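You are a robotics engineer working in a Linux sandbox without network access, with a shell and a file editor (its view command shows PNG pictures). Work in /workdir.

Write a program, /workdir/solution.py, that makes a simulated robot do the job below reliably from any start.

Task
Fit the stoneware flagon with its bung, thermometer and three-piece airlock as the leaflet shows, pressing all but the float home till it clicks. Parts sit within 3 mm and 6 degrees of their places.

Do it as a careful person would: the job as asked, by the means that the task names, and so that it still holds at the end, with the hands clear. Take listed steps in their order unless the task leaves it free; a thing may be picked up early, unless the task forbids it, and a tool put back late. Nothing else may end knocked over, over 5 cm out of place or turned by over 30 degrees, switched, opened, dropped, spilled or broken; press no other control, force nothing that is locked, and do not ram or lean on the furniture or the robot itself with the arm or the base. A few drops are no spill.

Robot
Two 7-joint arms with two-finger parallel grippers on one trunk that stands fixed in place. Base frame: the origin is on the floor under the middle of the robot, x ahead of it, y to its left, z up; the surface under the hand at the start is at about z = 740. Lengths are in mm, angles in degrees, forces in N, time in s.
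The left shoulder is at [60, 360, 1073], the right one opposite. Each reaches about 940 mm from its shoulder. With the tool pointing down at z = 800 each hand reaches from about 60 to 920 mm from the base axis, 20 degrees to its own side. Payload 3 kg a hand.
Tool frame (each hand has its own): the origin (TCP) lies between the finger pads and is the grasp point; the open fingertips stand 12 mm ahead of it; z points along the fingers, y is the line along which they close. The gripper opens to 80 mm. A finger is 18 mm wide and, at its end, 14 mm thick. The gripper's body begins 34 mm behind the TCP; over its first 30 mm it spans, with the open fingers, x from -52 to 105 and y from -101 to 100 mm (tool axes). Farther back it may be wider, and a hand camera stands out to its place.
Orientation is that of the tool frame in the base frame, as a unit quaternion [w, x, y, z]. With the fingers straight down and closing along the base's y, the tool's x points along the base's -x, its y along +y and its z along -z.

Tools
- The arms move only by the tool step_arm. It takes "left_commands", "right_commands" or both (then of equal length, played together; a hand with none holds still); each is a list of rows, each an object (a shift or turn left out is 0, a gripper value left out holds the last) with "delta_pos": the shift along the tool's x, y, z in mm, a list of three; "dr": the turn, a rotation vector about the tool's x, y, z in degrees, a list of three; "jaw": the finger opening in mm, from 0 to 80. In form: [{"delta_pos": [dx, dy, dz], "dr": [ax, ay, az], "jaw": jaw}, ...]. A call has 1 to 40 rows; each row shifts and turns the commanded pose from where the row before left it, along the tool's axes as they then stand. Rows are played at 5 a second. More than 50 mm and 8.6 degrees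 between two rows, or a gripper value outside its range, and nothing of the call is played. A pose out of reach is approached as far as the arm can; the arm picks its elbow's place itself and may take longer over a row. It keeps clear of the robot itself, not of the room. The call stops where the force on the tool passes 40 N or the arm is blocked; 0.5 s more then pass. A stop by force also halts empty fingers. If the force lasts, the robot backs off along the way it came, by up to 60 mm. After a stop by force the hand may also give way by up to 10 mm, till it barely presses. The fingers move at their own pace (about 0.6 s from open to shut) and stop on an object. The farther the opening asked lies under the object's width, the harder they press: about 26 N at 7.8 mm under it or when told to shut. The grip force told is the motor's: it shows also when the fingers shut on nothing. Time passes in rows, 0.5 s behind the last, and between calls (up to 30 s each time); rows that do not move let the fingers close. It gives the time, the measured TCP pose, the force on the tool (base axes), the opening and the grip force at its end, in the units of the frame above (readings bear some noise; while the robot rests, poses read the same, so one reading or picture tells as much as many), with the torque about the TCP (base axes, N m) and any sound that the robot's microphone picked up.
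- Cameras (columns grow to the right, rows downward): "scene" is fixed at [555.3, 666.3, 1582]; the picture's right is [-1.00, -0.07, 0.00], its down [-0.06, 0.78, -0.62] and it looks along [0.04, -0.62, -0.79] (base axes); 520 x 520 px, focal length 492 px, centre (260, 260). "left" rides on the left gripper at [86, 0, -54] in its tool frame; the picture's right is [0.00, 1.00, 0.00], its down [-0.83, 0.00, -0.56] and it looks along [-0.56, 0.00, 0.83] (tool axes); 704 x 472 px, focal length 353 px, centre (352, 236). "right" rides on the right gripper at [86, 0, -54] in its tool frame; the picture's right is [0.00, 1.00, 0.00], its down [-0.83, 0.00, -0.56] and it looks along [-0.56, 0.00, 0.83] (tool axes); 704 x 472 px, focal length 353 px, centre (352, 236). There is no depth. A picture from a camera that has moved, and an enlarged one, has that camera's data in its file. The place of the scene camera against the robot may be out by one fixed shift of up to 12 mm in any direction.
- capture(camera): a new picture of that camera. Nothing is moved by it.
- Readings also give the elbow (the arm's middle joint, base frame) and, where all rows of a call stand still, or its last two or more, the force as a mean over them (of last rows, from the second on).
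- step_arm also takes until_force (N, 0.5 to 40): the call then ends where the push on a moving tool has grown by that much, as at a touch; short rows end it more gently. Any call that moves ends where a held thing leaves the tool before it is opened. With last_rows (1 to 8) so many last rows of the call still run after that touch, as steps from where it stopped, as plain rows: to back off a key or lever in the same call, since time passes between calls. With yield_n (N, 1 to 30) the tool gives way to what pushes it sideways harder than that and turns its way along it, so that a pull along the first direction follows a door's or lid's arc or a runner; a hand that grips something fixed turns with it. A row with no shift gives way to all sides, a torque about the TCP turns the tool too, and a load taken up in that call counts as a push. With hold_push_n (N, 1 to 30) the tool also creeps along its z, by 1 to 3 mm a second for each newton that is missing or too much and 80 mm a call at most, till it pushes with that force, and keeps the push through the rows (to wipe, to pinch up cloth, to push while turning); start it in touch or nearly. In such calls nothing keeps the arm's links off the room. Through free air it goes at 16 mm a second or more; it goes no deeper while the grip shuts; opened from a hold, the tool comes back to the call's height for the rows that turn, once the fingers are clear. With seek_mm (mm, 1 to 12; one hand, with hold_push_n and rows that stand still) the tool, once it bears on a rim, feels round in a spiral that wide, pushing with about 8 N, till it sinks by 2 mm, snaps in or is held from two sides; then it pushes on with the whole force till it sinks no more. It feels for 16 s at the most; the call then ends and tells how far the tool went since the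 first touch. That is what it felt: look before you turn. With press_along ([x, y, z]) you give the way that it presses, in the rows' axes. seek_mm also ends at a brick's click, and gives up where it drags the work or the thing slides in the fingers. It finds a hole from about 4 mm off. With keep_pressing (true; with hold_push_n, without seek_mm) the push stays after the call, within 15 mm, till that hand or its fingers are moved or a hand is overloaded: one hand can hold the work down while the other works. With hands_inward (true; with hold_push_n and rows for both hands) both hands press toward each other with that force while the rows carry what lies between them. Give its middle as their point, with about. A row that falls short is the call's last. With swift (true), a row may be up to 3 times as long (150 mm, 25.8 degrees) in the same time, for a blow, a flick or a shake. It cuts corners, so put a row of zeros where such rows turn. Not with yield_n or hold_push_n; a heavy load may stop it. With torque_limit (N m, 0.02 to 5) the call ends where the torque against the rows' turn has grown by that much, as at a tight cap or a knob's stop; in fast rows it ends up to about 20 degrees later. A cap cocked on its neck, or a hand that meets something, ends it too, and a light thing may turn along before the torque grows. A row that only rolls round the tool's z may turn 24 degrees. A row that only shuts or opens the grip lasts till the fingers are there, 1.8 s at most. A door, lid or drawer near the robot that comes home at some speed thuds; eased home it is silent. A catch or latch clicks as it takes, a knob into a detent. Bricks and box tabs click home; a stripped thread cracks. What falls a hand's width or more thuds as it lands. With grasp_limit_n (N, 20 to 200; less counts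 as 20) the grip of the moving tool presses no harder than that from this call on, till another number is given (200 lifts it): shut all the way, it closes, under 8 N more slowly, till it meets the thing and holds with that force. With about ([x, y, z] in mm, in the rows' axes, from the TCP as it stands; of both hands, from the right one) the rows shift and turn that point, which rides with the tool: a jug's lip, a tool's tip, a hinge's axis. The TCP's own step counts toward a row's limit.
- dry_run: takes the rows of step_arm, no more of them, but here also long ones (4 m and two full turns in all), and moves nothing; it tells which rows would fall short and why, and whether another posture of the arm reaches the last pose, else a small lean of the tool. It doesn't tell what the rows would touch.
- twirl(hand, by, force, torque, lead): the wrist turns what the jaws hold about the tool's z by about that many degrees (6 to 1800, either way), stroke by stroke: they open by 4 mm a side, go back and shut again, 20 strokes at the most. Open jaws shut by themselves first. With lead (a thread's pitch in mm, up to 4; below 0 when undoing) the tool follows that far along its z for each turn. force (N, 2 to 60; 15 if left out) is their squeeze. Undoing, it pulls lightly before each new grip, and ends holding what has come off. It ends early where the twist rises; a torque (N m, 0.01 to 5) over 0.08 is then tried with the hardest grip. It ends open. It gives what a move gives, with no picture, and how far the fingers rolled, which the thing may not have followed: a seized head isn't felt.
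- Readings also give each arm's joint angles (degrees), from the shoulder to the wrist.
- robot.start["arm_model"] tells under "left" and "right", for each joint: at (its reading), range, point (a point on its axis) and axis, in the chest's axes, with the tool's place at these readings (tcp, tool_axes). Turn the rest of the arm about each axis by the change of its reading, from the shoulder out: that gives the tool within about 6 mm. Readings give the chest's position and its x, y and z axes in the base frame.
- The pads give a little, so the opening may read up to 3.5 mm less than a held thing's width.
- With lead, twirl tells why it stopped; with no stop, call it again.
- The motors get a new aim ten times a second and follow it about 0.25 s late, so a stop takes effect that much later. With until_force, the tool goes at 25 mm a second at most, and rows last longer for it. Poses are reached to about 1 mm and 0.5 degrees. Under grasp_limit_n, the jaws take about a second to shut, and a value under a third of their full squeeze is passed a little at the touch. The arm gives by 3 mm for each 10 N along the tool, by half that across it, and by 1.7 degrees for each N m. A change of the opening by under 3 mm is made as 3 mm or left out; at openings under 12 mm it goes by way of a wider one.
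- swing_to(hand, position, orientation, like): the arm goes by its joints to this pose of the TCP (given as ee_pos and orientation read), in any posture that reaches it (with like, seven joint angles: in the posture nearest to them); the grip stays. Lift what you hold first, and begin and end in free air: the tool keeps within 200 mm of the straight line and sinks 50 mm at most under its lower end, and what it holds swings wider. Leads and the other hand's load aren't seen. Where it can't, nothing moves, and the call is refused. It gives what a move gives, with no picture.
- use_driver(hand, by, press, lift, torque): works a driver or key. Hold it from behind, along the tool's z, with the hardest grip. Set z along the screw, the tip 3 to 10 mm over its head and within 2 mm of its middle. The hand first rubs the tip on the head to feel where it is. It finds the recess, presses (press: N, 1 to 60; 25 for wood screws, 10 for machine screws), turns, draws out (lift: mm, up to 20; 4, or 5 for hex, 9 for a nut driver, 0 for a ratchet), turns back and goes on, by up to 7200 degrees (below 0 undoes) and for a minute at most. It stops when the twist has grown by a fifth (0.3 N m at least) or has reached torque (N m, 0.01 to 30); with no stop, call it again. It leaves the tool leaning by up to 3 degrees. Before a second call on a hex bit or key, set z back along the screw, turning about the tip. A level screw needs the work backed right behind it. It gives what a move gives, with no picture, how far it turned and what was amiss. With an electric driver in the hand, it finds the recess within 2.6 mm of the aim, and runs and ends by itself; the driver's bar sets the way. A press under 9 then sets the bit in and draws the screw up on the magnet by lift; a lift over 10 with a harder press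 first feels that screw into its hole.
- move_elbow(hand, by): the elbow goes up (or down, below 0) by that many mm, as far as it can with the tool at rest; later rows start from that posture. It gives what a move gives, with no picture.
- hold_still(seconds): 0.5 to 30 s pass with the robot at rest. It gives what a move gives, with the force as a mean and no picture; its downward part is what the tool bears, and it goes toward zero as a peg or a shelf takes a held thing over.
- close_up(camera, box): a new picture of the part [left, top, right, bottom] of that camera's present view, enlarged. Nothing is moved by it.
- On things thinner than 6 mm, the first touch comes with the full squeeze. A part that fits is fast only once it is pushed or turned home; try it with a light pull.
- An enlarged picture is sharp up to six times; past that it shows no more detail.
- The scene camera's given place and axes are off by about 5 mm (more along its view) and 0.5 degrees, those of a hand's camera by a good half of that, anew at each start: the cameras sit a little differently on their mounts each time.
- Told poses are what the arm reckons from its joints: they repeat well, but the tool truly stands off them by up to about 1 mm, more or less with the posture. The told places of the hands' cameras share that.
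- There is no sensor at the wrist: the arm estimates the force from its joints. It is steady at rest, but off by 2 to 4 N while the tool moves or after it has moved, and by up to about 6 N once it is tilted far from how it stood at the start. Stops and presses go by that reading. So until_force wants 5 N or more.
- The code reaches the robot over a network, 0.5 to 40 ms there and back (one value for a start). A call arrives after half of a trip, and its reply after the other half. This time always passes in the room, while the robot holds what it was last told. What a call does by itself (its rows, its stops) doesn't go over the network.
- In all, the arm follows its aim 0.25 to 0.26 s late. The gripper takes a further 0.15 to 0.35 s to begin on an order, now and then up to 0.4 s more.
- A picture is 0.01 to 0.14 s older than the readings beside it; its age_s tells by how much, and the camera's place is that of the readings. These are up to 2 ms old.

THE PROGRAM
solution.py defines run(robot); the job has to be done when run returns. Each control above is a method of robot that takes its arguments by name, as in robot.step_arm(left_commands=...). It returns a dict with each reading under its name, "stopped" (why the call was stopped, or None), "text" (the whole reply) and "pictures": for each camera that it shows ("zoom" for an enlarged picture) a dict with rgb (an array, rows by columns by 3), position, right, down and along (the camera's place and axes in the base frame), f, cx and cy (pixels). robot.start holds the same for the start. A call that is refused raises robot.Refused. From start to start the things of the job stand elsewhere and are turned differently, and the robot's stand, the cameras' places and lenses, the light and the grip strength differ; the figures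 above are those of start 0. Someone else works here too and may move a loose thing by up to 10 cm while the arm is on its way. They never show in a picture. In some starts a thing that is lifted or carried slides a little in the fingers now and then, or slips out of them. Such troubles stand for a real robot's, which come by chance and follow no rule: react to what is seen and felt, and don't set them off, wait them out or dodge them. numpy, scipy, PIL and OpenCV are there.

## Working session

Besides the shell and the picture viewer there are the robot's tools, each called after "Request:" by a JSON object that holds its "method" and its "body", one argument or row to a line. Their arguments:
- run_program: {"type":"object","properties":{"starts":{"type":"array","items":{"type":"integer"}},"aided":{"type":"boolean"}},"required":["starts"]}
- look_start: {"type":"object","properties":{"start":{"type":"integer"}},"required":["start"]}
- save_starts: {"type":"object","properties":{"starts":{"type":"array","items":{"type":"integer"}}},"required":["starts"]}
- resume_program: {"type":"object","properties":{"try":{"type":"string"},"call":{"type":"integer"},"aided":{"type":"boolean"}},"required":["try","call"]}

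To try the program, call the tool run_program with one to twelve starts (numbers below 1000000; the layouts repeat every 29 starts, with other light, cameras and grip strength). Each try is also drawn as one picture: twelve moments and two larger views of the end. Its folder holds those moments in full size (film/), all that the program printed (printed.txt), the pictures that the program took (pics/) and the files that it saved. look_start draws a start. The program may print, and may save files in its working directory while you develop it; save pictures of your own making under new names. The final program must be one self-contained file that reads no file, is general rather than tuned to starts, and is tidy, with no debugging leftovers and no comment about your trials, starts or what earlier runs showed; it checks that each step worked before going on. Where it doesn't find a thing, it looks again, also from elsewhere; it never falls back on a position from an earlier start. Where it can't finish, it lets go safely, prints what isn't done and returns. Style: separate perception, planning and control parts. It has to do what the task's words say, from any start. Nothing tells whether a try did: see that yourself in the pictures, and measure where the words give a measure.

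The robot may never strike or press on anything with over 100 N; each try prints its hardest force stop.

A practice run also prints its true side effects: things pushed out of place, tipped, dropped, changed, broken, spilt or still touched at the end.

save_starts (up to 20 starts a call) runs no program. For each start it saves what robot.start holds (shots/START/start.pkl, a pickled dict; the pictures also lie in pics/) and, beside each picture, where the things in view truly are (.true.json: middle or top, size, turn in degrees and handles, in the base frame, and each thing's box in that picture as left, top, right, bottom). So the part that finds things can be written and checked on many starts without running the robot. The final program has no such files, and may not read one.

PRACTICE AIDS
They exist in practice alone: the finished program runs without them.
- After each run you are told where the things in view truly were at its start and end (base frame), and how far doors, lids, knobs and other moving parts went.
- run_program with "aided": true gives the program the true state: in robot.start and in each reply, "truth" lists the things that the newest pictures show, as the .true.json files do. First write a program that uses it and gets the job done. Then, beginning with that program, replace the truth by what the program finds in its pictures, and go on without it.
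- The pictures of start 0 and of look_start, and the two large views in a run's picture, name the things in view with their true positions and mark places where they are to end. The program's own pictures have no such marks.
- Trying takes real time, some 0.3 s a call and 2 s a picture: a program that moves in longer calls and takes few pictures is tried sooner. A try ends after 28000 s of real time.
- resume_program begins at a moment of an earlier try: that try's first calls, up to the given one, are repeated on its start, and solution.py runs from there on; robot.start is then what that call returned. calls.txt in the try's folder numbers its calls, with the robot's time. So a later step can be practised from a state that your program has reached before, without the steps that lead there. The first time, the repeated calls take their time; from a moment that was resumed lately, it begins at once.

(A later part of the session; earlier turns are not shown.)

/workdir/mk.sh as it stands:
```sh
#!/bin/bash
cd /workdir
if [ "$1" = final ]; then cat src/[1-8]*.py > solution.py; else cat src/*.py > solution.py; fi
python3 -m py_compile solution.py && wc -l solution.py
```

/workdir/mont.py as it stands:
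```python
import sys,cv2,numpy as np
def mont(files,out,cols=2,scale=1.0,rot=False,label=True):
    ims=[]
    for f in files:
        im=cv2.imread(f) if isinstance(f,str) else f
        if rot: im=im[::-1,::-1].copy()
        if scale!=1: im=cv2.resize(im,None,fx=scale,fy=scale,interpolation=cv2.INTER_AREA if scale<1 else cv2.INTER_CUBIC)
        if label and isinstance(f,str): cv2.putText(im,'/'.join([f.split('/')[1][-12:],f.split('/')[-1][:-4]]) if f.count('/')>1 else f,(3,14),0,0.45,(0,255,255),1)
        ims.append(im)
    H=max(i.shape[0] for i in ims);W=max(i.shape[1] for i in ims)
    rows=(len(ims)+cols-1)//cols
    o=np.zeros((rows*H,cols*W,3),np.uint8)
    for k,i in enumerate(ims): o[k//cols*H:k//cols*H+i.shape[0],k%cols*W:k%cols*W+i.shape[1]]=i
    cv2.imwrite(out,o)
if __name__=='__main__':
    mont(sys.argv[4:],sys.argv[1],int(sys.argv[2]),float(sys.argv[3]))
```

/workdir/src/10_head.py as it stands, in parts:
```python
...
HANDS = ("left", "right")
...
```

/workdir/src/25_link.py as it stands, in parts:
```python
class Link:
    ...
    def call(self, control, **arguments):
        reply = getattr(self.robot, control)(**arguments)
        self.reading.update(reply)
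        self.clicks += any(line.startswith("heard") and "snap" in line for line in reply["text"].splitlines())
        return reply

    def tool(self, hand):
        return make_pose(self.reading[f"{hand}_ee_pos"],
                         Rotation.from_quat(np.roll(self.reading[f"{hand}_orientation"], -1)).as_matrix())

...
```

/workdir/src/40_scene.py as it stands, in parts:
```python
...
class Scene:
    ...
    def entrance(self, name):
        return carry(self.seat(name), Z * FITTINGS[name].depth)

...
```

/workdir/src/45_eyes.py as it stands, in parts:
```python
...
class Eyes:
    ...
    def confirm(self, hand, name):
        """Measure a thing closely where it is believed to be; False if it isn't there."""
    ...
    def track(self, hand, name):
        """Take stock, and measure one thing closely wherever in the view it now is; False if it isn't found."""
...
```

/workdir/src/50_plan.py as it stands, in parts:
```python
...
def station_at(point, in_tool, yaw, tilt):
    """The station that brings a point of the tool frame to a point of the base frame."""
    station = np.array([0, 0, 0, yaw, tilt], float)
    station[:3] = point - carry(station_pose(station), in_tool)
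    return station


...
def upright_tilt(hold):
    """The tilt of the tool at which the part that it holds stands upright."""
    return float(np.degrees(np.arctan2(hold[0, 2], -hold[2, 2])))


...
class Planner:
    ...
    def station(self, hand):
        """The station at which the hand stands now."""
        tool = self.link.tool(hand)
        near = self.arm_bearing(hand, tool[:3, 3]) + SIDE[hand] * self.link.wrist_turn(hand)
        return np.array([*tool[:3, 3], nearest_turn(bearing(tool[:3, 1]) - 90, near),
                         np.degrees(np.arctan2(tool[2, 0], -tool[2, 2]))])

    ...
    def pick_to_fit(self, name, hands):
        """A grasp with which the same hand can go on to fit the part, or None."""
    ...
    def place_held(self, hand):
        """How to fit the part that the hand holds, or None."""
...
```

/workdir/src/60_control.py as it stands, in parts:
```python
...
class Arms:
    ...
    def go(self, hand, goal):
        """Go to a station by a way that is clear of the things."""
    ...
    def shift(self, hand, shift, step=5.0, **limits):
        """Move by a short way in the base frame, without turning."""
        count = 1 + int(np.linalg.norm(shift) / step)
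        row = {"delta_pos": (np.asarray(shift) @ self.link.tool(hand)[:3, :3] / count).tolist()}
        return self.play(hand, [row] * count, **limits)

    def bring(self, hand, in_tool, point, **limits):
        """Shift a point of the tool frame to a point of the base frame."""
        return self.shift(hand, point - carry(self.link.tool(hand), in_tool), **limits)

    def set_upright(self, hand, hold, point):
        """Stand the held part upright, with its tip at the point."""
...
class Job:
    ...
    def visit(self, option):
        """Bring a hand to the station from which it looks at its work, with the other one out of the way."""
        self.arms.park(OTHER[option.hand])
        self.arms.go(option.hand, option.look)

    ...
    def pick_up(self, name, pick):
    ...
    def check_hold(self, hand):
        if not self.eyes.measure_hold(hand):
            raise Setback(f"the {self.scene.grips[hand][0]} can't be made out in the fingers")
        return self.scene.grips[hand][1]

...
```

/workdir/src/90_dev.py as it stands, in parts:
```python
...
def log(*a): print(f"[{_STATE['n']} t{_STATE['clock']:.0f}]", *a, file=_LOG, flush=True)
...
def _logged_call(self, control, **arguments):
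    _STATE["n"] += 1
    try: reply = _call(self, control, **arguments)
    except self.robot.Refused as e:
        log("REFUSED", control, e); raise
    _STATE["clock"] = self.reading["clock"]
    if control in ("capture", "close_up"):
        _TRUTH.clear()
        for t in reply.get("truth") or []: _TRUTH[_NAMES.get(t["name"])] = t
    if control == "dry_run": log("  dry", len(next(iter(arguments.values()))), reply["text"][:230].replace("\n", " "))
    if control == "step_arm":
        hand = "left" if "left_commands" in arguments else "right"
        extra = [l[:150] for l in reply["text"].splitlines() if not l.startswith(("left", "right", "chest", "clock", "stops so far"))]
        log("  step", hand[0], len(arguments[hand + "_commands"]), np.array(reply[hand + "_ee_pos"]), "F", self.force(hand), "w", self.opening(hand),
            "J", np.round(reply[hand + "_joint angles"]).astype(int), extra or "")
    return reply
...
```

```bash
cd /workdir; sed -n '/ATTEMPT cup/,$p' runs/018_start3/log.txt | cut -c1-210
```

```text
[162 t152] ATTEMPT cup
[163 t152]   dry 16 left hand would fall short: row 1, 2, 3, 4, 5, 6, 7, 8, 9, 10, 11, 12, 13, 14, 15, 16 (row 1: the arm would meet the other arm; short by 38.0 mm and 4.0 degrees; another posture of the arm r
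[164 t152]   dry 16 left hand would fall short: row 1, 2, 3, 4, 5, 6, 7, 8, 9, 10, 11, 12, 13, 14, 15, 16 (row 1: the arm would meet the other arm; short by 38.0 mm and 4.0 degrees; another posture of the arm r
[165 t152]   dry 16 left hand would fall short: row 1, 2, 3, 4, 5, 6, 7, 8, 9, 10, 11, 12, 13, 14, 15, 16 (row 1: the arm would meet the other arm; short by 38.0 mm and 4.0 degrees; another posture of the arm r
[166 t152]   dry 15 left hand would fall short: row 1, 2, 3, 4, 5, 6, 7, 8, 9, 10, 11, 12, 13, 14, 15 (row 1: the arm would meet the other arm; short by 65.0 mm and 6.0 degrees; another posture of the arm reach
[167 t152]   dry 15 left hand would fall short: row 1, 2, 3, 4, 5, 6, 7, 8, 9, 10, 11, 12, 13, 14, 15 (row 1: the arm would meet the other arm; short by 65.0 mm and 6.0 degrees; another posture of the arm reach
[168 t152]   dry 16 left hand would fall short: row 1, 2, 3, 4, 5, 6, 7, 8, 9, 10, 11, 12, 13, 14, 15, 16 (row 1: the arm would meet the other arm; short by 15.0 mm and 2.0 degrees; another posture of the arm r
[169 t152]   dry 16 left hand would fall short: row 1, 2, 3, 4, 5, 6, 7, 8, 9, 10, 11, 12, 13, 14, 15, 16 (row 1: the arm would meet the other arm; short by 15.0 mm and 2.0 degrees; another posture of the arm r
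[170 t152]   dry 12 every row is in reach
[170 t152] PLAN pick_to_fit ('cup', ('left', 'right')) (np.float64(3.6), 'right', array([ 537.7, -238.8,  758. ,  110. ,   30. ]), 'theta', -59, 'short', 0.0) 14.3s
[171 t158]   step r 18 [ 522.8 -197.  1021.4] F [-1.1 -1.1 -0.2] w 79.7 J [ 16  -4  13 132 -33  61 -63] 
[172 t160]   step r 4 [ 521.6 -196.   949.4] F [-1.7 -0.8 -3.1] w 79.7 J [ 16   4  12 134 -39  54 -55] 
[173 t163]   step r 4 [ 522.1 -197.4  873.5] F [-0.1 -1.7 -2.9] w 79.7 J [ 16  13  11 134 -47  47 -47] 
[174 t165]   step r 3 [ 522.2 -197.4  873.6] F [ 0.1 -1.5 -2.8] w 51.8 J [ 16  13  11 134 -47  47 -47] 
[176 t165] confirm cup True shares [0.98] n 249 [ 546.4 -260.7  756. ] ERR [ 0.4 -0.7 -0. ] tilt 90.1/90 
[177 t166]   step r 3 [ 539.3 -240.8  873.5] F [-0.9 -0.8 -1.2] w 51.8 J [ 12  13   8 135 -48  44 -50] 
[178 t171]   step r 5 [ 539.8 -239.   762. ] F [-0.6 -2.1 -1.8] w 51.8 J [ 15  30   4 130 -61  38 -36] 
[179 t171] confirm cup True shares [0.96] n 233 [ 546.3 -260.   755.5] ERR [ 0.3  0.  -0.5] tilt 90.5/90 
[180 t172]   step r 1 [ 538.1 -239.7  757.5] F [-0.4 -3.8 -2.1] w 51.8 J [ 15  30   4 130 -62  37 -35] 
[181 t174]   step r 3 [ 538.2 -239.7  757.5] F [-0.5 -3.9 -1.8] w 31.0 J [ 15  30   4 130 -62  37 -35] 
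[182 t175]   step r 3 [ 538.  -239.8  786.9] F [-0.7 -0.1 -4.9] w 31.0 J [ 15  26   5 132 -59  39 -38] 
[183 t175] measure_hold cup True shares [0.95, 0.96, 0.95, 0.95, 0.95, 0.96, 0.95] n 195 [ 545.7 -260.4  785.3] ERR [-0.3 -0.4 -0.7] tilt 90.6/90 pad [ 0.8  0.1 59.3] tip [51.9 -0.7 31.7] tilt -60.3 roll 0.6
[184 t175]   dry 6 every row is in reach
[184 t175] PLAN place_held ('right',) (np.float64(4.4), 'right', array([504.9,  10.2, 904.8,  75. , -60.3]), 'theta', -60, 'short', 0) 0.7s
[185 t178]   step r 12 [ 537.1 -240.  1023.6] F [ 1.9 -0.1 -3.8] w 31.0 J [ 13  -4  10 133 -35  59 -66] 
[186 t182]   step r 14 [ 498.6  -17.9 1022.9] F [2.2 0.6 0. ] w 31.0 J [ 21  -2  15 134  32  32 -64] 
[188 t182] confirm flagon True shares [0.68] n 214 [496.6   3.2 799. ] ERR [-0.4 -1.8 -0. ] tilt 0.0/0 holes -141.7 true -142.0 ERR [-0.4 -1.8 -0. ] tilt 0.0/0
[189 t182] measure_hold cup True shares [0.9, 0.9, 0.9, 0.9, 0.89, 0.89, 0.9] n 196 [ 496.   -29.  1004.8] ERR [ 0.  -0.  -0.2] tilt 35.1/35 pad [ 1.5  0.3 58.7] tip [51.7 -0.8 30.8] tilt -60.3 roll 0.5
[190 t185]   step r 8 [ 505.2    9.2 1023.3] F [-0.3 -2.5  2.5] w 31.0 J [  23    1   13  135  103   34 -128] 
[191 t186]   step r 2 [ 504.9   10.1 1008.7] F [ 0.8 -0.4  1.6] w 31.0 J [  23    2   13  134  105   35 -131] 
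[192 t189]   step r 4 [504.6  10.2 951.6] F [ 0.5 -0.4 -0.2] w 31.0 J [  22   10   12  134  111   36 -141] 
[194 t189] measure_hold cup True shares [0.78, 0.77, 0.77, 0.79, 0.79, 0.79, 0.77] n 192 [505.   10.8 928.7] ERR [-1.  -1.2 -1.3] tilt 1.6/1 pad [ 1.3  0.1 60.3] tip [53.7 -0.6 30.5] tilt -61.6 roll 0.5
[195 t190]   step r 2 [505.8   9.2 945.9] F [-0.6  0.3  2.5] w 31.0 J [  22   11   12  134  113   38 -143] 
[196 t191]   step r 2 [505.6   9.1 940.6] F [ 0.3 -1.8  2.7] w 31.0 J [  22   11   12  134  114   38 -144] 
[197 t192]   step r 1 [505.7   9.2 936.5] F [ 1.1 -1.5  2.7] w 31.0 J [  22   12   12  134  114   38 -144] 
[198 t196]   step r 13 [506.3   8.7 905.6] F [-0.5 -0.5  3.5] w 31.0 J [  22   16   12  132  117   39 -149] ["stopped in row 13 (right hand): the force on the tool changed by as much as was asked; the commanded
[199 t196]   step r 1 [506.5   8.8 905.5] F [-2.1 -2.4  5.8] w 31.0 J [  22   16   12  132  117   39 -149] 
[200 t197]   step r 1 [506.5   8.8 905.4] F [-3.1 -2.8  8.2] w 31.0 J [  22   16   12  132  117   39 -148] 
[201 t198]   step r 1 [506.5   8.8 905.2] F [-3.8 -2.9 11. ] w 31.0 J [  22   16   12  132  117   39 -149] 
[202 t198]   step r 1 [506.6   8.9 905.1] F [-4.1 -3.  13.1] w 31.0 J [  22   16   12  132  117   39 -149] 
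[203 t199]   step r 1 [506.2   8.7 905.2] F [-3.  -3.2 17.5] w 31.0 J [  22   16   12  132  117   40 -149] 
[204 t200]   step r 1 [506.5   9.  905. ] F [-4.7 -4.3 19.6] w 31.0 J [  22   16   12  132  117   40 -149] 
[205 t200]   step r 1 [505.8   9.6 903.9] F [-4.8 -0.8 19. ] w 31.0 J [  22   16   12  132  118   40 -150] ['heard: snap']
[206 t202]   step r 3 [506.2   9.5 904.1] F [-2.1  1.5 -0.9] w 31.0 J [  22   16   12  132  117   39 -150] 
[207 t203]   step r 3 [506.6   8.5 905. ] F [-1.5  0.3  2. ] w 41.9 J [  22   16   12  132  117   40 -149] 
[208 t205]   step r 5 [506.6   8.8 944.4] F [ 0.7  0.9 -0.2] w 41.9 J [  22   11   12  134  114   38 -143] 
[209 t206]   step r 4 [ 506.8    8.2 1023.7] F [1.4 0.1 2.5] w 41.9 J [  22    1   13  135  105   36 -130] 
[210 t208]   step r 9 [ 498.   -17.4 1022.5] F [0.9 0.3 0. ] w 41.9 J [ 21  -2  15 134  31  32 -63] 
[211 t210]   step r 3 [ 498.1  -17.4 1022.5] F [1.1 0.5 0.8] w 80.0 J [ 21  -2  15 134  30  32 -63] 
[212 t210] find_at_seat cup True shares [0.71, 0.71, 0.74, 0.27, 0.23, 0.37, 0.38] n 272 [506.4  11.2 881.9] ERR [-0.6 -0.8 -1.1] tilt 0.2/0 off seat [ 0.4  0.6 -1. ]
[213 t210] confirm flagon True shares [0.63] n 370 [496.9   3.1 799. ] ERR [-0.1 -0.9 -0. ] tilt 0.0/0 holes -141.4 true -142.0 ERR [-0.1 -0.9 -0. ] tilt 0.0/0
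[213 t210] ATTEMPT float
[214 t210]   dry 10 left hand would fall short: row 7, 8, 9, 10 (row 7: the arm would meet the other arm; short by 46.0 mm and 2.0 degrees; no clear posture reaches the last pose from here; it does with the too
[215 t210]   dry 10 left hand would fall short: row 7, 8, 9, 10 (row 7: the arm would meet the other arm; short by 49.0 mm and 4.0 degrees; no clear posture reaches the last pose from here; it does with the too
[216 t210]   dry 10 left hand would fall short: row 7, 8, 9, 10 (row 7: the arm would meet the other arm; short by 43.0 mm and 0.0 degrees; no clear posture reaches the last pose from here; it does with the too
[217 t210]   dry 10 left hand would fall short: row 7, 8, 9, 10 (row 7: the arm would meet the other arm; short by 52.0 mm and 7.0 degrees; no clear posture reaches the last pose from here; it does with the too
[218 t210]   dry 10 left hand would fall short: row 7, 8, 9, 10 (row 7: the arm would meet the other arm; short by 56.0 mm and 11.0 degrees; no clear posture reaches the last pose from here; it does with the to
[219 t210]   dry 10 left hand would fall short: row 7, 8, 9, 10 (row 7: the arm would meet the other arm; short by 28.0 mm and 3.0 degrees; no clear posture reaches the last pose from here; it does with the too
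[220 t210]   dry 10 left hand would fall short: row 7, 8, 9, 10 (row 7: the arm would meet the other arm; short by 32.0 mm and 5.0 degrees; no clear posture reaches the last pose from here; it does with the too
[221 t210]   dry 10 left hand would fall short: row 7, 8, 9, 10 (row 7: the arm would meet the other arm; short by 33.0 mm and 2.0 degrees; no clear posture reaches the last pose from here; it does with the too
[222 t210]   dry 10 left hand would fall short: row 7, 8, 9, 10 (row 7: the arm would meet the other arm; short by 32.0 mm and 6.0 degrees; no clear posture reaches the last pose from here; it does with the too
[223 t210]   dry 11 every row is in reach
[223 t210] PLAN pick_to_fit ('float', ('left', 'right')) (np.float64(1.3), 'left', array([788.2, 136.2, 776.9, -45. , -15. ]), 'theta', -15, 'short', 0.0) 7.8s
[224 t213]   step r 5 [ 497.7  -18.9 1130.3] F [1.1 0.  1.5] w 80.0 J [ 20 -10  14 127  26  47 -56] 
[225 t217]   step r 17 [ 330.2 -449.3 1130.4] F [-1.5  1.9 -0.4] w 80.0 J [-17 -52  -1 153   0  78 -18] 
[226 t222]   step l 19 [ 762.9  162.5 1128.7] F [-1.6  2.   1.5] w 80.0 J [ 42  29 -37  79  27  66 -43] 
[227 t223]   step l 7 [763.1 161.5 951. ] F [-1.   1.1  1.6] w 80.0 J [ 40  37 -31  92  36  47 -52] 
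[228 t226]   step l 4 [761.7 161.3 890.7] F [-0.1  1.   1.5] w 80.0 J [ 39  42 -29  93  41  42 -56] 
[229 t228]   step l 3 [761.7 161.2 890.6] F [-0.8  1.3  1.4] w 40.9 J [ 39  42 -29  93  41  42 -55] 
[231 t228] confirm float True shares [1.0] n 196 [787.  135.9 759. ] ERR [-0.  -0.1  0. ] tilt 0.0/0 
[232 t229]   step l 3 [786.2 136.6 890.9] F [-0.5  2.4  0.4] w 40.9 J [ 38  48 -28  83  39  45 -51] 
[233 t234]   step l 5 [787.  135.3 779.8] F [-1.4  0.9  1. ] w 40.9 J [ 34  59 -23  79  45  38 -55] 
[234 t234] confirm float True shares [0.99] n 192 [787.3 135.9 759.1] ERR [ 0.3 -0.1  0.1] tilt 0.0/0 
[235 t235]   step l 1 [786.8 137.4 776.3] F [-1.9  0.3  1.3] w 40.9 J [ 34  59 -23  79  45  37 -56] 
[236 t237]   step l 3 [786.8 137.4 776.3] F [-1.9  0.5  1.3] w 20.1 J [ 34  59 -23  79  45  37 -56] 
[237 t238]   step l 3 [786.5 137.7 806.9] F [-1.3  0.3 -2. ] w 20.1 J [ 35  55 -24  81  43  39 -55] 
[238 t238] measure_hold float True shares [0.98, 0.99, 0.99, 0.99, 0.99, 0.99, 0.99] n 136 [786.8 136.8 790. ] ERR [-0.2 -0.2  0. ] tilt 0.7/0 pad [-0.1 -0.4 33. ] tip [ 8.8 -0.3 34.8] tilt -15.8 roll -0.1
[239 t238]   dry 5 every row is in reach
[239 t238] PLAN place_held ('left',) (np.float64(10.4), 'left', array([505.2,  10.6, 937.3,  15. , -15.8]), 'theta', -16, 'short', 20.5) 0.6s
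[240 t242]   step l 14 [ 786.   137.3 1075.2] F [-0.1  2.   0.4] w 20.1 J [ 40  36 -35  75  32  63 -44] 
[241 t245]   step l 16 [ 501.1    8.3 1075. ] F [0.6 0.2 0.9] w 20.1 J [ 87  -2 -45 122 -19  52  68] 
[243 t245] confirm flagon True shares [0.72] n 385 [498.    3.5 799. ] ERR [ 1.  -0.5  0. ] tilt 0.1/0 holes -141.4 true -142.0 ERR [ 0.9 -0.4  0. ] tilt 0.1/0
[244 t245] measure_hold float True shares [0.97, 0.23, 0.39, 0.61, 0.43, 0.59, 0.6] n 134 [ 502.3    8.3 1058.4] ERR [0.3 0.3 0.4] tilt 0.8/1 pad [-0.1 -0.3 32.7] tip [ 8.6 -0.3 34.6] tilt -15.5 roll 0.1
[245 t247]   step l 2 [ 506.    10.7 1074.7] F [-2.  -0.6  1.3] w 20.1 J [ 87  -1 -46 122 -18  52  66] 
[246 t249]   step l 6 [506.5  11.2 978.4] F [-1.8 -0.8  2.2] w 20.1 J [ 90  10 -50 128  -8  37  62] 
[248 t249] measure_hold float True shares [0.96, 0.58, 0.23, 0.96, 0.96, 0.96, 0.96] n 137 [507.6  11.1 961.5] ERR [0.6 0.1 0.5] tilt 0.1/0 pad [-0.2 -0.5 33. ] tip [ 8.5 -0.4 34.9] tilt -15.3 roll -0.0
[249 t250]   step l 2 [507.   11.6 969.2] F [-1.9  0.8  2.4] w 20.1 J [ 89  11 -50 129  -7  36  61] 
[250 t251]   step l 1 [505.5  10.4 965.9] F [-1.5 -0.7  2. ] w 20.1 J [ 89  11 -50 129  -7  35  61] 
[251 t252]   step l 2 [506.3  11.  959.6] F [-0.8 -0.1  1.5] w 20.1 J [ 89  12 -49 129  -6  34  61] 
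[252 t254]   step l 9 [505.9  10.8 937.5] F [-0.9  0.   1.8] w 20.1 J [ 87  15 -47 130  -3  31  59] 
[253 t256]   step l 3 [505.9  10.8 937.5] F [-0.8 -0.5  2.3] w 31.0 J [ 87  15 -47 130  -3  31  59] 
[254 t257]   step l 5 [505.9  10.4 977.1] F [-0.5 -0.5  0.2] w 31.0 J [ 89  10 -49 128  -9  36  62] 
[255 t259]   step l 5 [ 505.8   10.4 1076.3] F [-1.4  1.5  0.6] w 31.0 J [ 90  -2 -48 122 -18  52  66] 
[256 t260]   step l 2 [ 500.7    8.3 1076.3] F [-0.7  1.2  1.5] w 31.0 J [ 90  -2 -48 122 -19  52  68] 
[257 t261]   step l 3 [ 500.5    8.8 1076.4] F [-1.5  1.7  0.8] w 79.7 J [ 90  -2 -48 122 -19  52  68] 
[258 t261] find_at_seat float True shares [0.44, 0.45, 0.38, 0.39, 0.38, 0.38, 0.41, 0.4] n 181 [507.3   9.9 899.7] ERR [ 1.3 -1.1 -0.3] tilt 0.4/0 off seat [-0.1 -1.  -0.3]
[259 t261] confirm flagon True shares [0.75] n 341 [497.9   3.3 799. ] ERR [ 0.9 -0.7  0. ] tilt 0.1/0 holes -141.5 true -142.0 ERR [ 0.9 -0.7  0. ] tilt 0.1/0
[259 t261] ATTEMPT cap
[260 t261]   dry 10 every row is in reach
[260 t261] PLAN pick_to_fit ('cap', ('left', 'right')) (np.float64(1.7), 'left', array([566.3, 248.5, 753.5,   0. ,   0. ]), 'theta', 0, 'short', 0.0) 0.9s
[261 t265]   step l 10 [ 564.7  248.7 1075.1] F [ 0.2 -0.3  2.2] w 79.7 J [ 88 -18 -71 124 -19  64  26] 
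[262 t267]   step l 6 [565.4 247.8 949.8] F [0.3 0.4 2.4] w 79.7 J [ 121  -15 -108  132  -20   45   27] 
[263 t270]   step l 4 [564.9 249.  881.7] F [-1.4  0.3  2.1] w 79.7 J [ 132  -25 -121  132  -34   39   36] 
[264 t272]   step l 3 [564.6 248.9 882.2] F [-1.2  0.7  1.8] w 57.7 J [ 132  -25 -121  132  -34   40   36] 
[266 t272] confirm cap True shares [0.88] n 514 [566.  249.2 746.5] ERR [-0.  -0.8 -0.5] tilt 0.0/0 
[267 t278]   step l 6 [566.5 249.2 756.4] F [-0.5  1.   2.6] w 57.7 J [ 141  -45 -134  126  -61   35   53] 
[268 t278] confirm cap True shares [0.8] n 514 [565.9 249.4 746.6] ERR [-0.1 -0.6 -0.4] tilt 0.0/0 
[269 t278]   step l 1 [565.2 248.9 754.4] F [0.5 0.  1.9] w 57.7 J [ 142  -45 -135  126  -62   35   54] 
[270 t280]   step l 3 [565.3 248.9 754. ] F [-1.1 -0.5  2.2] w 37.2 J [ 142  -46 -135  126  -62   35   54] 
[271 t282]   step l 3 [565.2 249.9 783.6] F [-0.9  0.2 -0.2] w 37.2 J [ 138  -42 -130  128  -58   37   51] 
[272 t282] measure_hold cap True shares [0.67, 0.4, 0.4, 0.4, 0.27, 0.27, 0.66] n 473 [565.6 249.6 776.4] ERR [ 0.6 -0.4  0.4] tilt 0.4/0 pad [-0.3  0.4 10.7] tip [-0.5 -0.3 13.7] tilt 0.4 roll 0.3
[273 t282]   dry 5 every row is in reach
[273 t282] PLAN place_held ('left',) (np.float64(5.0), 'left', array([506.8,  10.7, 924.7,  30. ,   0.4]), 'theta', 0, 'short', 0) 0.6s
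[274 t286]   step l 15 [ 564.   249.6 1071.9] F [-0.5  1.  -0.1] w 37.2 J [ 95 -26 -75 123 -28  66  33] 
[275 t289]   step l 12 [ 540.1   29.  1071.6] F [-0.5  1.9  1.2] w 37.2 J [ 148  -18 -107  110  -18   66   78] 
[277 t289] confirm flagon True shares [0.77] n 375 [497.9   3.5 799. ] ERR [ 0.9 -0.5 -0. ] tilt 0.1/0 holes -141.4 true -142.0 ERR [ 0.9 -0.4 -0. ] tilt 0.1/0
[278 t289] measure_hold cap True shares [0.75, 0.42, 0.42, 0.42, 0.43, 0.75, 0.26] n 472 [ 540.6   29.2 1064.1] ERR [0.6 0.2 0.1] tilt 0.4/0 pad [-0.5  0.3 11. ] tip [-0.6 -0.1 14. ] tilt 0.3 roll 0.2
[279 t291]   step l 3 [ 506.8   11.3 1071.3] F [0.7 2.  0.8] w 37.2 J [ 145  -14 -103  114  -15   64   78] 
[280 t293]   step l 7 [507.   10.2 956.1] F [-1.2  0.2  3.1] w 37.2 J [ 156  -26 -114  120  -30   52   88] 
[282 t293] measure_hold cap True shares [0.92, 0.4, 0.4, 0.41, 0.92, 0.4, 0.92] n 473 [507.5  10.1 948.6] ERR [0.5 0.1 0.6] tilt 0.5/0 pad [-0.3  0.4 11. ] tip [-0.5 -0.3 13.9] tilt 0.3 roll 0.3
[283 t294]   step l 2 [507.   10.6 948.4] F [0.  0.4 2.6] w 37.2 J [ 157  -27 -116  120  -31   52   89] 
[284 t295]   step l 2 [507.4  10.9 942.6] F [-0.6  0.1  1.9] w 37.2 J [ 157  -28 -116  120  -32   52   90] 
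[285 t296]   step l 1 [506.3  10.8 938.3] F [0.5 0.7 1.6] w 37.2 J [ 158  -28 -117  121  -32   51   90] 
[286 t297]   step l 6 [506.5  10.7 934.7] F [-0.7  1.3  2.1] w 37.2 J [ 158  -28 -117  121  -33   51   91] ["stopped in row 4 (left hand): the force on the tool changed by as much as was asked; the commanded po
[287 t298]   step l 3 [507.2  11.  948.3] F [-0.5 -0.2  0.1] w 37.2 J [ 156  -27 -115  120  -31   52   90] 
[288 t298] measure_hold cap True shares [0.93, 0.39, 0.41, 0.93, 0.93, 0.4, 0.93] n 473 [507.5  11.  940.9] ERR [ 0.5  0.  -0.1] tilt 0.2/0 pad [-0.2  0.3 10.9] tip [-0.4 -0.2 13.9] tilt 0.4 roll 0.2
[289 t300]   step l 2 [507.3  10.8 947.2] F [-0.5  0.1  0.3] w 37.2 J [ 157  -27 -116  120  -32   52   90] 
[290 t301]   step l 1 [506.2  10.8 943.4] F [0.4 0.3 2.4] w 37.2 J [ 157  -28 -116  121  -32   52   90] 
[291 t302]   step l 2 [506.6  11.1 938.4] F [-0.6 -0.4  2.7] w 37.2 J [ 158  -28 -116  121  -33   51   90] 
[292 t303]   step l 6 [507.7  11.1 934.4] F [-0.5  0.5  2.2] w 37.2 J [ 158  -29 -117  121  -33   51   91] ["stopped in row 4 (left hand): the force on the tool changed by as much as was asked; the commanded po
[293 t304]   step l 3 [506.9  11.  948.4] F [-0.2  0.6 -0.3] w 37.2 J [ 156  -27 -115  120  -32   52   90] 
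[294 t304] measure_hold cap True shares [0.92, 0.39, 0.4, 0.92, 0.92, 0.4, 0.92] n 472 [507.2  10.9 940.9] ERR [ 0.2 -0.1 -0.1] tilt 0.3/1 pad [-0.1  0.3 11. ] tip [-0.2 -0.3 14. ] tilt 0.0 roll 0.2
[295 t306]   step l 2 [508.7  11.  948.2] F [-1.2  0.3  1.4] w 37.2 J [ 156  -27 -115  120  -32   52   90] 
[296 t306]   step l 2 [508.5  12.2 942.6] F [0.2 0.7 2.8] w 37.2 J [ 157  -28 -116  121  -33   52   90] 
[297 t307]   step l 1 [508.4  12.3 938.2] F [-0.9  0.   3. ] w 37.2 J [ 157  -28 -116  121  -33   51   91] 
[298 t309]   step l 6 [507.7  11.7 934.1] F [-1.4  1.5  1.3] w 36.9 J [ 158  -29 -117  121  -34   51   91] ["stopped in row 5 (left hand): the force on the tool changed by as much as was asked; the commanded po
[299 t310]   step l 3 [509.   12.1 947.9] F [-0.9  0.9 -0.8] w 36.9 J [ 156  -28 -115  120  -32   52   90] 
[300 t310] measure_hold cap True shares [0.88, 0.41, 0.41, 0.37, 0.37, 0.87, 0.88] n 452 [509.3  12.2 940.6] ERR [0.3 0.2 0.6] tilt 1.6/2 pad [-0.3  0.2 10.8] tip [-0.1 -0.1 13.8] tilt -1.8 roll 0.3
[301 t311]   step l 2 [505.4   9.4 948. ] F [-0.8  0.8  0.9] w 36.9 J [ 157  -27 -115  121  -33   52   91] 
[302 t312]   step l 2 [505.6  10.4 942.9] F [-0.6  0.5  2. ] w 36.9 J [ 157  -27 -116  121  -34   51   91] 
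[303 t313]   step l 1 [505.5  10.1 938.4] F [-1.6  0.7  2.8] w 36.9 J [ 158  -28 -116  121  -34   51   92] 
[304 t314]   step l 6 [505.8  10.2 935.1] F [-2.1  0.9  2.7] w 36.9 J [ 158  -28 -117  121  -35   51   92] ["stopped in row 3 (left hand): the force on the tool changed by as much as was asked; the commanded po
[305 t315]   step l 3 [505.    9.7 948.5] F [-0.3  1.3 -0.3] w 36.9 J [ 157  -27 -115  121  -34   52   91] 
[306 t315] measure_hold cap True shares [0.9, 0.43, 0.42, 0.9, 0.42, 0.9, 0.41] n 470 [505.8   9.7 941.1] ERR [ 0.8 -0.3  0.1] tilt 0.1/0 pad [-0.4  0.6 10.9] tip [-0.3 -0.4 13.9] tilt -1.7 roll 0.2
[307 t317]   step l 2 [505.4  11.8 947.1] F [-1.2  0.   1. ] w 36.9 J [ 156  -27 -115  121  -34   52   91] 
[308 t317]   step l 1 [506.3  12.8 943. ] F [-1.  -0.3  2. ] w 36.9 J [ 157  -27 -115  121  -34   51   91] 
[309 t318]   step l 1 [506.3  11.8 938.5] F [-0.4  0.2  2.2] w 36.9 J [ 157  -28 -116  121  -35   51   92] 
[310 t320]   step l 6 [506.4  11.9 927.5] F [-1.   0.3  3.1] w 36.9 J [ 158  -29 -117  122  -36   50   93] ["stopped in row 6 (left hand): the force on the tool changed by as much as was asked; the commanded po
[311 t321]   step l 1 [506.4  12.3 927.5] F [-0.1 -2.6  4.2] w 36.9 J [ 158  -29 -117  122  -36   50   93] 
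[312 t322]   step l 1 [506.6  12.1 927.4] F [-1.3 -0.6  7.3] w 36.9 J [ 158  -29 -117  122  -36   50   93] 
[313 t322]   step l 1 [506.6  12.  927.2] F [-1.8  1.3 12.3] w 36.9 J [ 158  -29 -117  122  -36   50   93] 
[314 t323]   step l 1 [506.4  12.  926.1] F [ 2.7 -1.2 10.3] w 36.9 J [ 158  -29 -118  122  -37   49   93] ['heard: snap']
[315 t324]   step l 2 [506.   12.5 926.2] F [ 2.6 -1.5  0.1] w 37.2 J [ 158  -29 -117  122  -37   49   93] 
[316 t326]   step l 3 [505.9  12.4 927.5] F [-0.1 -0.1  0.9] w 48.0 J [ 158  -29 -117  122  -36   50   93] 
[317 t327]   step l 5 [506.3  12.6 966.9] F [-0.4 -0.1  0.8] w 48.0 J [ 154  -25 -112  121  -32   54   90] 
[318 t329]   step l 5 [ 505.6   12.4 1071.5] F [-1.4  0.5 -0.1] w 48.0 J [141 -16 -98 115 -20  64  82] 
[319 t330]   step l 3 [ 540.2   28.9 1071.1] F [-1.4  0.8  0.9] w 48.0 J [ 145  -21 -103  110  -22   67   80] 
[320 t331]   step l 3 [ 540.4   29.4 1070.9] F [-0.8  0.6  0.7] w 80.0 J [ 145  -21 -103  110  -22   67   80] 
[321 t331] find_at_seat cap True shares [0.92, 0.92, 0.92] n 513 [506.5  11.8 919.8] ERR [ 0.5 -1.2  0.8] tilt 0.2/0 off seat [-0.9  1.   2.3]
[322 t331] confirm flagon False shares [0.34] n 557 [497.5   4.2 799. ] ERR [ 0.5 -0.8  0. ] tilt 0.1/0 holes -141.1 true -141.0 ERR [ 0.4 -0.7  0. ] tilt 0.1/0
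[323 t333]   step l 3 [ 540.3   29.6 1131. ] F [-0.4  0.8  0.1] w 80.0 J [142 -19 -99 104 -19  74  78] 
[324 t337]   step l 17 [ 330.2  450.  1129.3] F [-0.1  0.2  1.5] w 80.0 J [ 56 -84 -43 148 -45 107  34] 
[324 t337] PRINT All parts are fitted.
```

View /workdir/runs/018_start3/film.png

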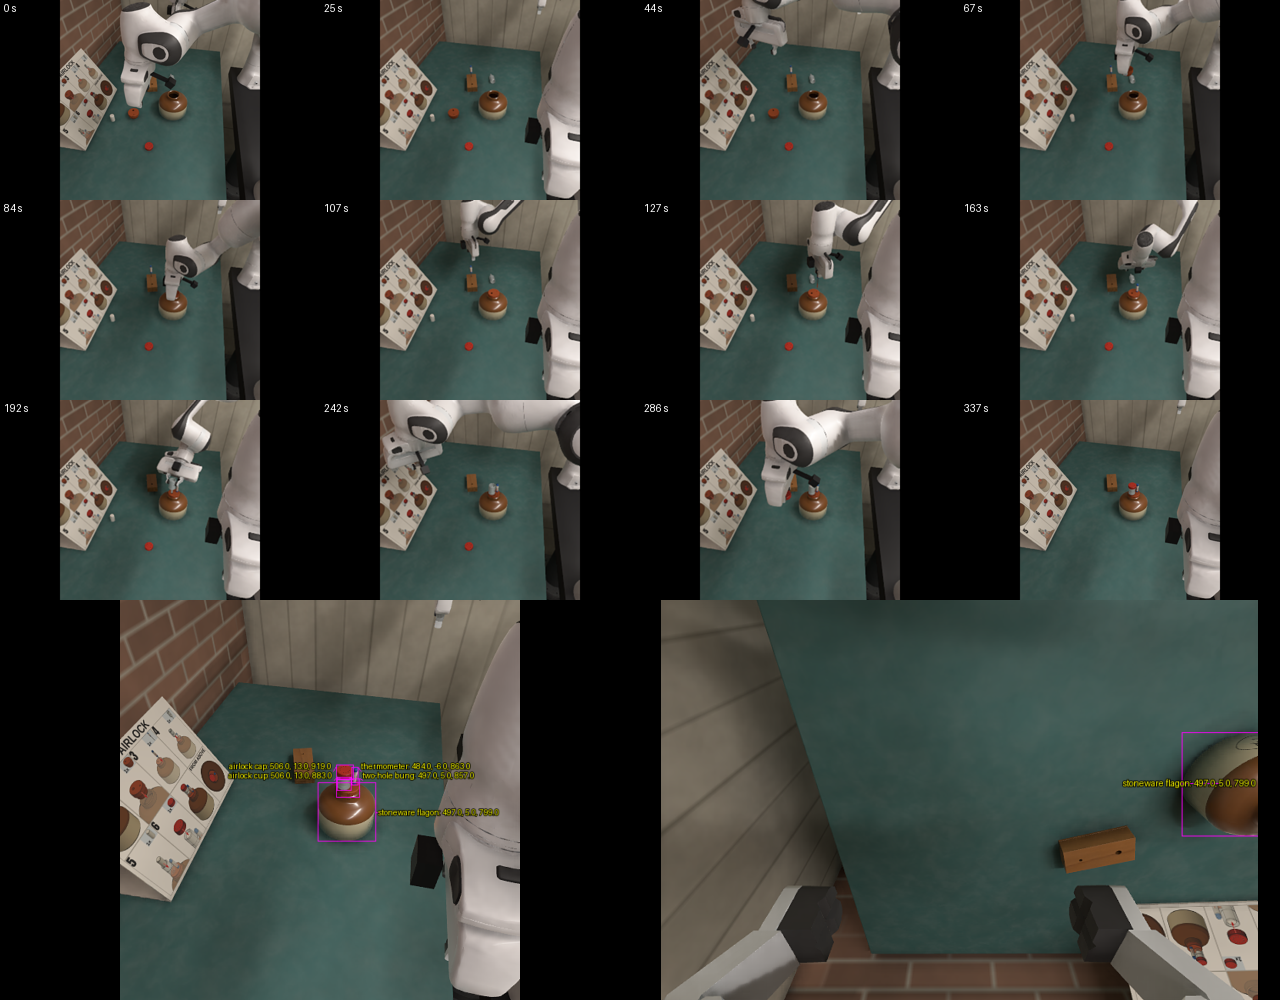

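```bash
cd /workdir && cp runs/018_start3/state0259_cap.pkl resume.pkl && sed -i 's|"J", np.round(reply\[hand + "_joint angles"\]).astype(int), extra|"J", np.round(reply[hand + "_joint angles"]).astype(int), "el", np.round(reply[hand + "_elbow"]).astype(int), extra|; s/extra = \[l\[:150\]/extra = [l[:250]/' src/90_dev.py && cat > script.py <<'E'
name='cap'
pick=job.planner.pick_to_fit(name,HANDS); job.pick_up(name,pick); hand=pick.hand
place=job.planner.place_held(hand); job.visit(place); job.track(hand,'flagon'); hold=job.check_hold(hand)
job.arms.go(hand, station_at(job.scene.entrance(name) + 20 * Z, hold[:3, 3], place.station[3], upright_tilt(hold)))
true=np.array([506.2,12.3,0])
for off in [(1.8,0),(0,-2),(-2.2,2),(3,1),(0,2.5),(-1.5,-1)]:
    hold=job.check_hold(hand)
    e=job.scene.entrance(name); e[:2]=true[:2]+off
    job.arms.set_upright(hand,hold,e+12*Z)
    job.eyes.confirm(hand,'flagon')
    job.arms.bring(hand,hold[:3,3],e+2*Z)
    log('OFF',off)
    r=job.link.call('step_arm',**{hand+'_commands':[{}]*3},hold_push_n=8,seek_mm=4,press_along=(-job.link.tool(hand)[2,:3]).tolist())
    log('text',[l for l in r['text'].splitlines() if not l.startswith(('left_j','right','chest'))])
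    if job.link.clicks: break
    job.arms.shift(hand,6*Z); job.arms.bring(hand,hold[:3,3],e+12*Z)
job.check_hold(hand)
E
./mk.sh
```

```text
1792 solution.py
```

Request:
{"method": "resume_program", "body": {
  "try": "018_start3",
  "call": 259,
  "aided": true
}}

```text
start 3: the program ran to its end; ended at 297 s after 27 calls; force stops 0; side effects: hb dust cap is still touched; picture: runs/019_start3/film.png
truly, at the start (base frame, mm): stoneware flagon middle [498.0, 5.0, 799.0], turned -89.0 degrees; airlock float middle [787.0, 136.0, 759.0], turned 161.0 degrees; two-hole bung middle [691.0, 85.0, 755.0], turned 112.0 degrees; thermometer middle [671.0, -217.0, 800.0], turned -73.0 degrees; airlock cup middle [546.0, -260.0, 756.0], turned 20.0 degrees; airlock cap middle [566.0, 250.0, 747.0], turned 115.0 degrees; oak block middle [660.0, -182.0, 758.0], turned -73.0 degrees; leaflet middle [941.0, 123.0, 873.0], turned -87.0 degrees
truly, at the end (base frame, mm): stoneware flagon middle [497.0, 4.0, 799.0], turned -89.0 degrees; airlock float middle [506.0, 11.0, 900.0], turned -139.0 degrees; two-hole bung middle [497.0, 4.0, 857.0], turned -142.0 degrees; thermometer middle [484.0, -6.0, 863.0], turned -71.0 degrees; airlock cup middle [507.0, 12.0, 883.0], turned -88.0 degrees; airlock cap middle [507.0, 12.0, 919.0], turned 145.0 degrees; oak block middle [660.0, -183.0, 758.0], turned -73.0 degrees
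```

```bash
cd /workdir; tail -n 16 runs/019_start3/log.txt | cut -c1-900
```

```text
[273 t280]   dry 5 every row is in reach
[273 t280] PLAN place_held ('left',) (np.float64(4.9), 'left', array([507.1,  10.8, 924.1,  30. ,   0.1]), 'theta', 0, 'short', 0) 0.5s
[274 t285]   step l 15 [ 566.7  250.9 1071.9] F [-1.8  1.1 -0.2] w 37.2 J [ 96 -27 -76 123 -28  67  33] el [ 153  477 1363] 
[275 t288]   step l 12 [ 539.    28.3 1072.6] F [-0.7  2.   0.5] w 37.2 J [ 147  -18 -106  111  -18   65   78] el [ 202  359 1367] 
[277 t288] confirm flagon True shares [0.77] n 371 [497.8   3.2 799. ] ERR [ 0.8 -0.8 -0. ] tilt 0.1/0 holes -141.5 true -142.0 ERR [ 0.7 -0.7 -0. ] tilt 0.1/0
[278 t288] measure_hold cap True shares [0.81, 0.42, 0.41, 0.3, 0.32, 0.44, 0.43] n 475 [ 539.9   28.3 1065.6] ERR [0.9 0.3 0.6] tilt 0.6/0 pad [-0.5  0.7 10.5] tip [-0.8 -0.5 13.5] tilt 0.2 roll 0.2
[279 t290]   step l 3 [ 506.9   11.6 1072.5] F [-0.7  1.   0.5] w 37.2 J [ 144  -14 -102  114  -15   64   79] el [ 183  349 1376] 
[280 t291]   step l 7 [505.3   9.9 955.7] F [-1.   0.   2.1] w 37.2 J [ 156  -27 -114  120  -31   53   89] el [ 247  362 1341] 
[281 t291] measure_hold cap True shares [0.91, 0.41, 0.41, 0.4, 0.91, 0.91, 0.91] n 485 [505.    9.7 948.8] ERR [ 0.  -0.3  0.8] tilt 0.2/0 pad [ 0.3 -0.1 10.4] tip [ 0.3 -0.1 13.4] tilt 0.1 roll 0.3
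[282 t293]   step l 2 [508.2  12.6 947. ] F [-0.9  1.5  2.7] w 37.2 J [ 156  -28 -115  120  -32   52   90] el [ 252  363 1337] 
[283 t293] confirm flagon True shares [0.83] n 290 [498.1   4.3 799. ] ERR [1.1 0.3 0. ] tilt 0.0/0 holes -141.5 true -142.0 ERR [1.  0.3 0. ] tilt 0.0/0
[284 t294]   step l 2 [508.2  12.6 937.3] F [-0.7  0.1  3. ] w 37.2 J [ 157  -28 -116  121  -33   51   90] el [ 257  363 1333] 
[284 t294] OFF (1.8, 0)
[285 t297]   step l 3 [506.9  12.1 925.7] F [-1.1  0.1  2.1] w 37.2 J [ 158  -30 -118  121  -35   50   91] el [ 263  362 1329] ['the left tool went since the first touch: [-1.1, -0.1, -7.9]', 'heard: snap', 'stopped in row 3 (left hand): it sank and bears again, or is held from two sides; the commanded pose is now the measured one']
[285 t297] text ['clock: 296.8', 'left_ee_pos: [506.9, 12.1, 925.7]', 'left_orientation: [0.0, -0.255, 0.967, 0.003]', 'left_contact_force: [-1.1, 0.1, 2.1]', 'left_mean force: [-2.05, 0.46, 6.46]', 'left_moment: [0.2, 0.05, 0.03]', 'left_grip_width: 37.2', 'left_grip_force: 42.1', 'left_elbow: [263.0, 362.2, 1329.0]', "left joints allow a turn about the tool's z of: [320.0, -30.0]", 'the left tool went since the first touch: [-1.1, -0.1, -7.9]', 'heard: snap', 'stopped in row 3 (left hand): it sank and bears again, or is held from two sides; the commanded pose is now the measured one']
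[286 t297] measure_hold cap True shares [0.86, 0.39, 0.86, 0.4, 0.87, 0.86, 0.44] n 458 [507.   12.  919.2] ERR [-0.  -0.   0.2] tilt 0.6/0 pad [ 0.1  0.1 10. ] tip [ 0.  -0.3 13. ] tilt -0.2 roll 0.9
```

```bash
cd /workdir/runs/018_start3 && python3 ../../mont.py ../../v/m.png 3 0.8 o0188_flagon.jpg o0194_cup.jpg o0212_cup.jpg o0243_flagon.jpg o0258_float.jpg o0277_flagon.jpg o0282_cap.jpg o0321_cap.jpg ../019_start3/o0283_flagon.jpg
```

```text
(no output)
```

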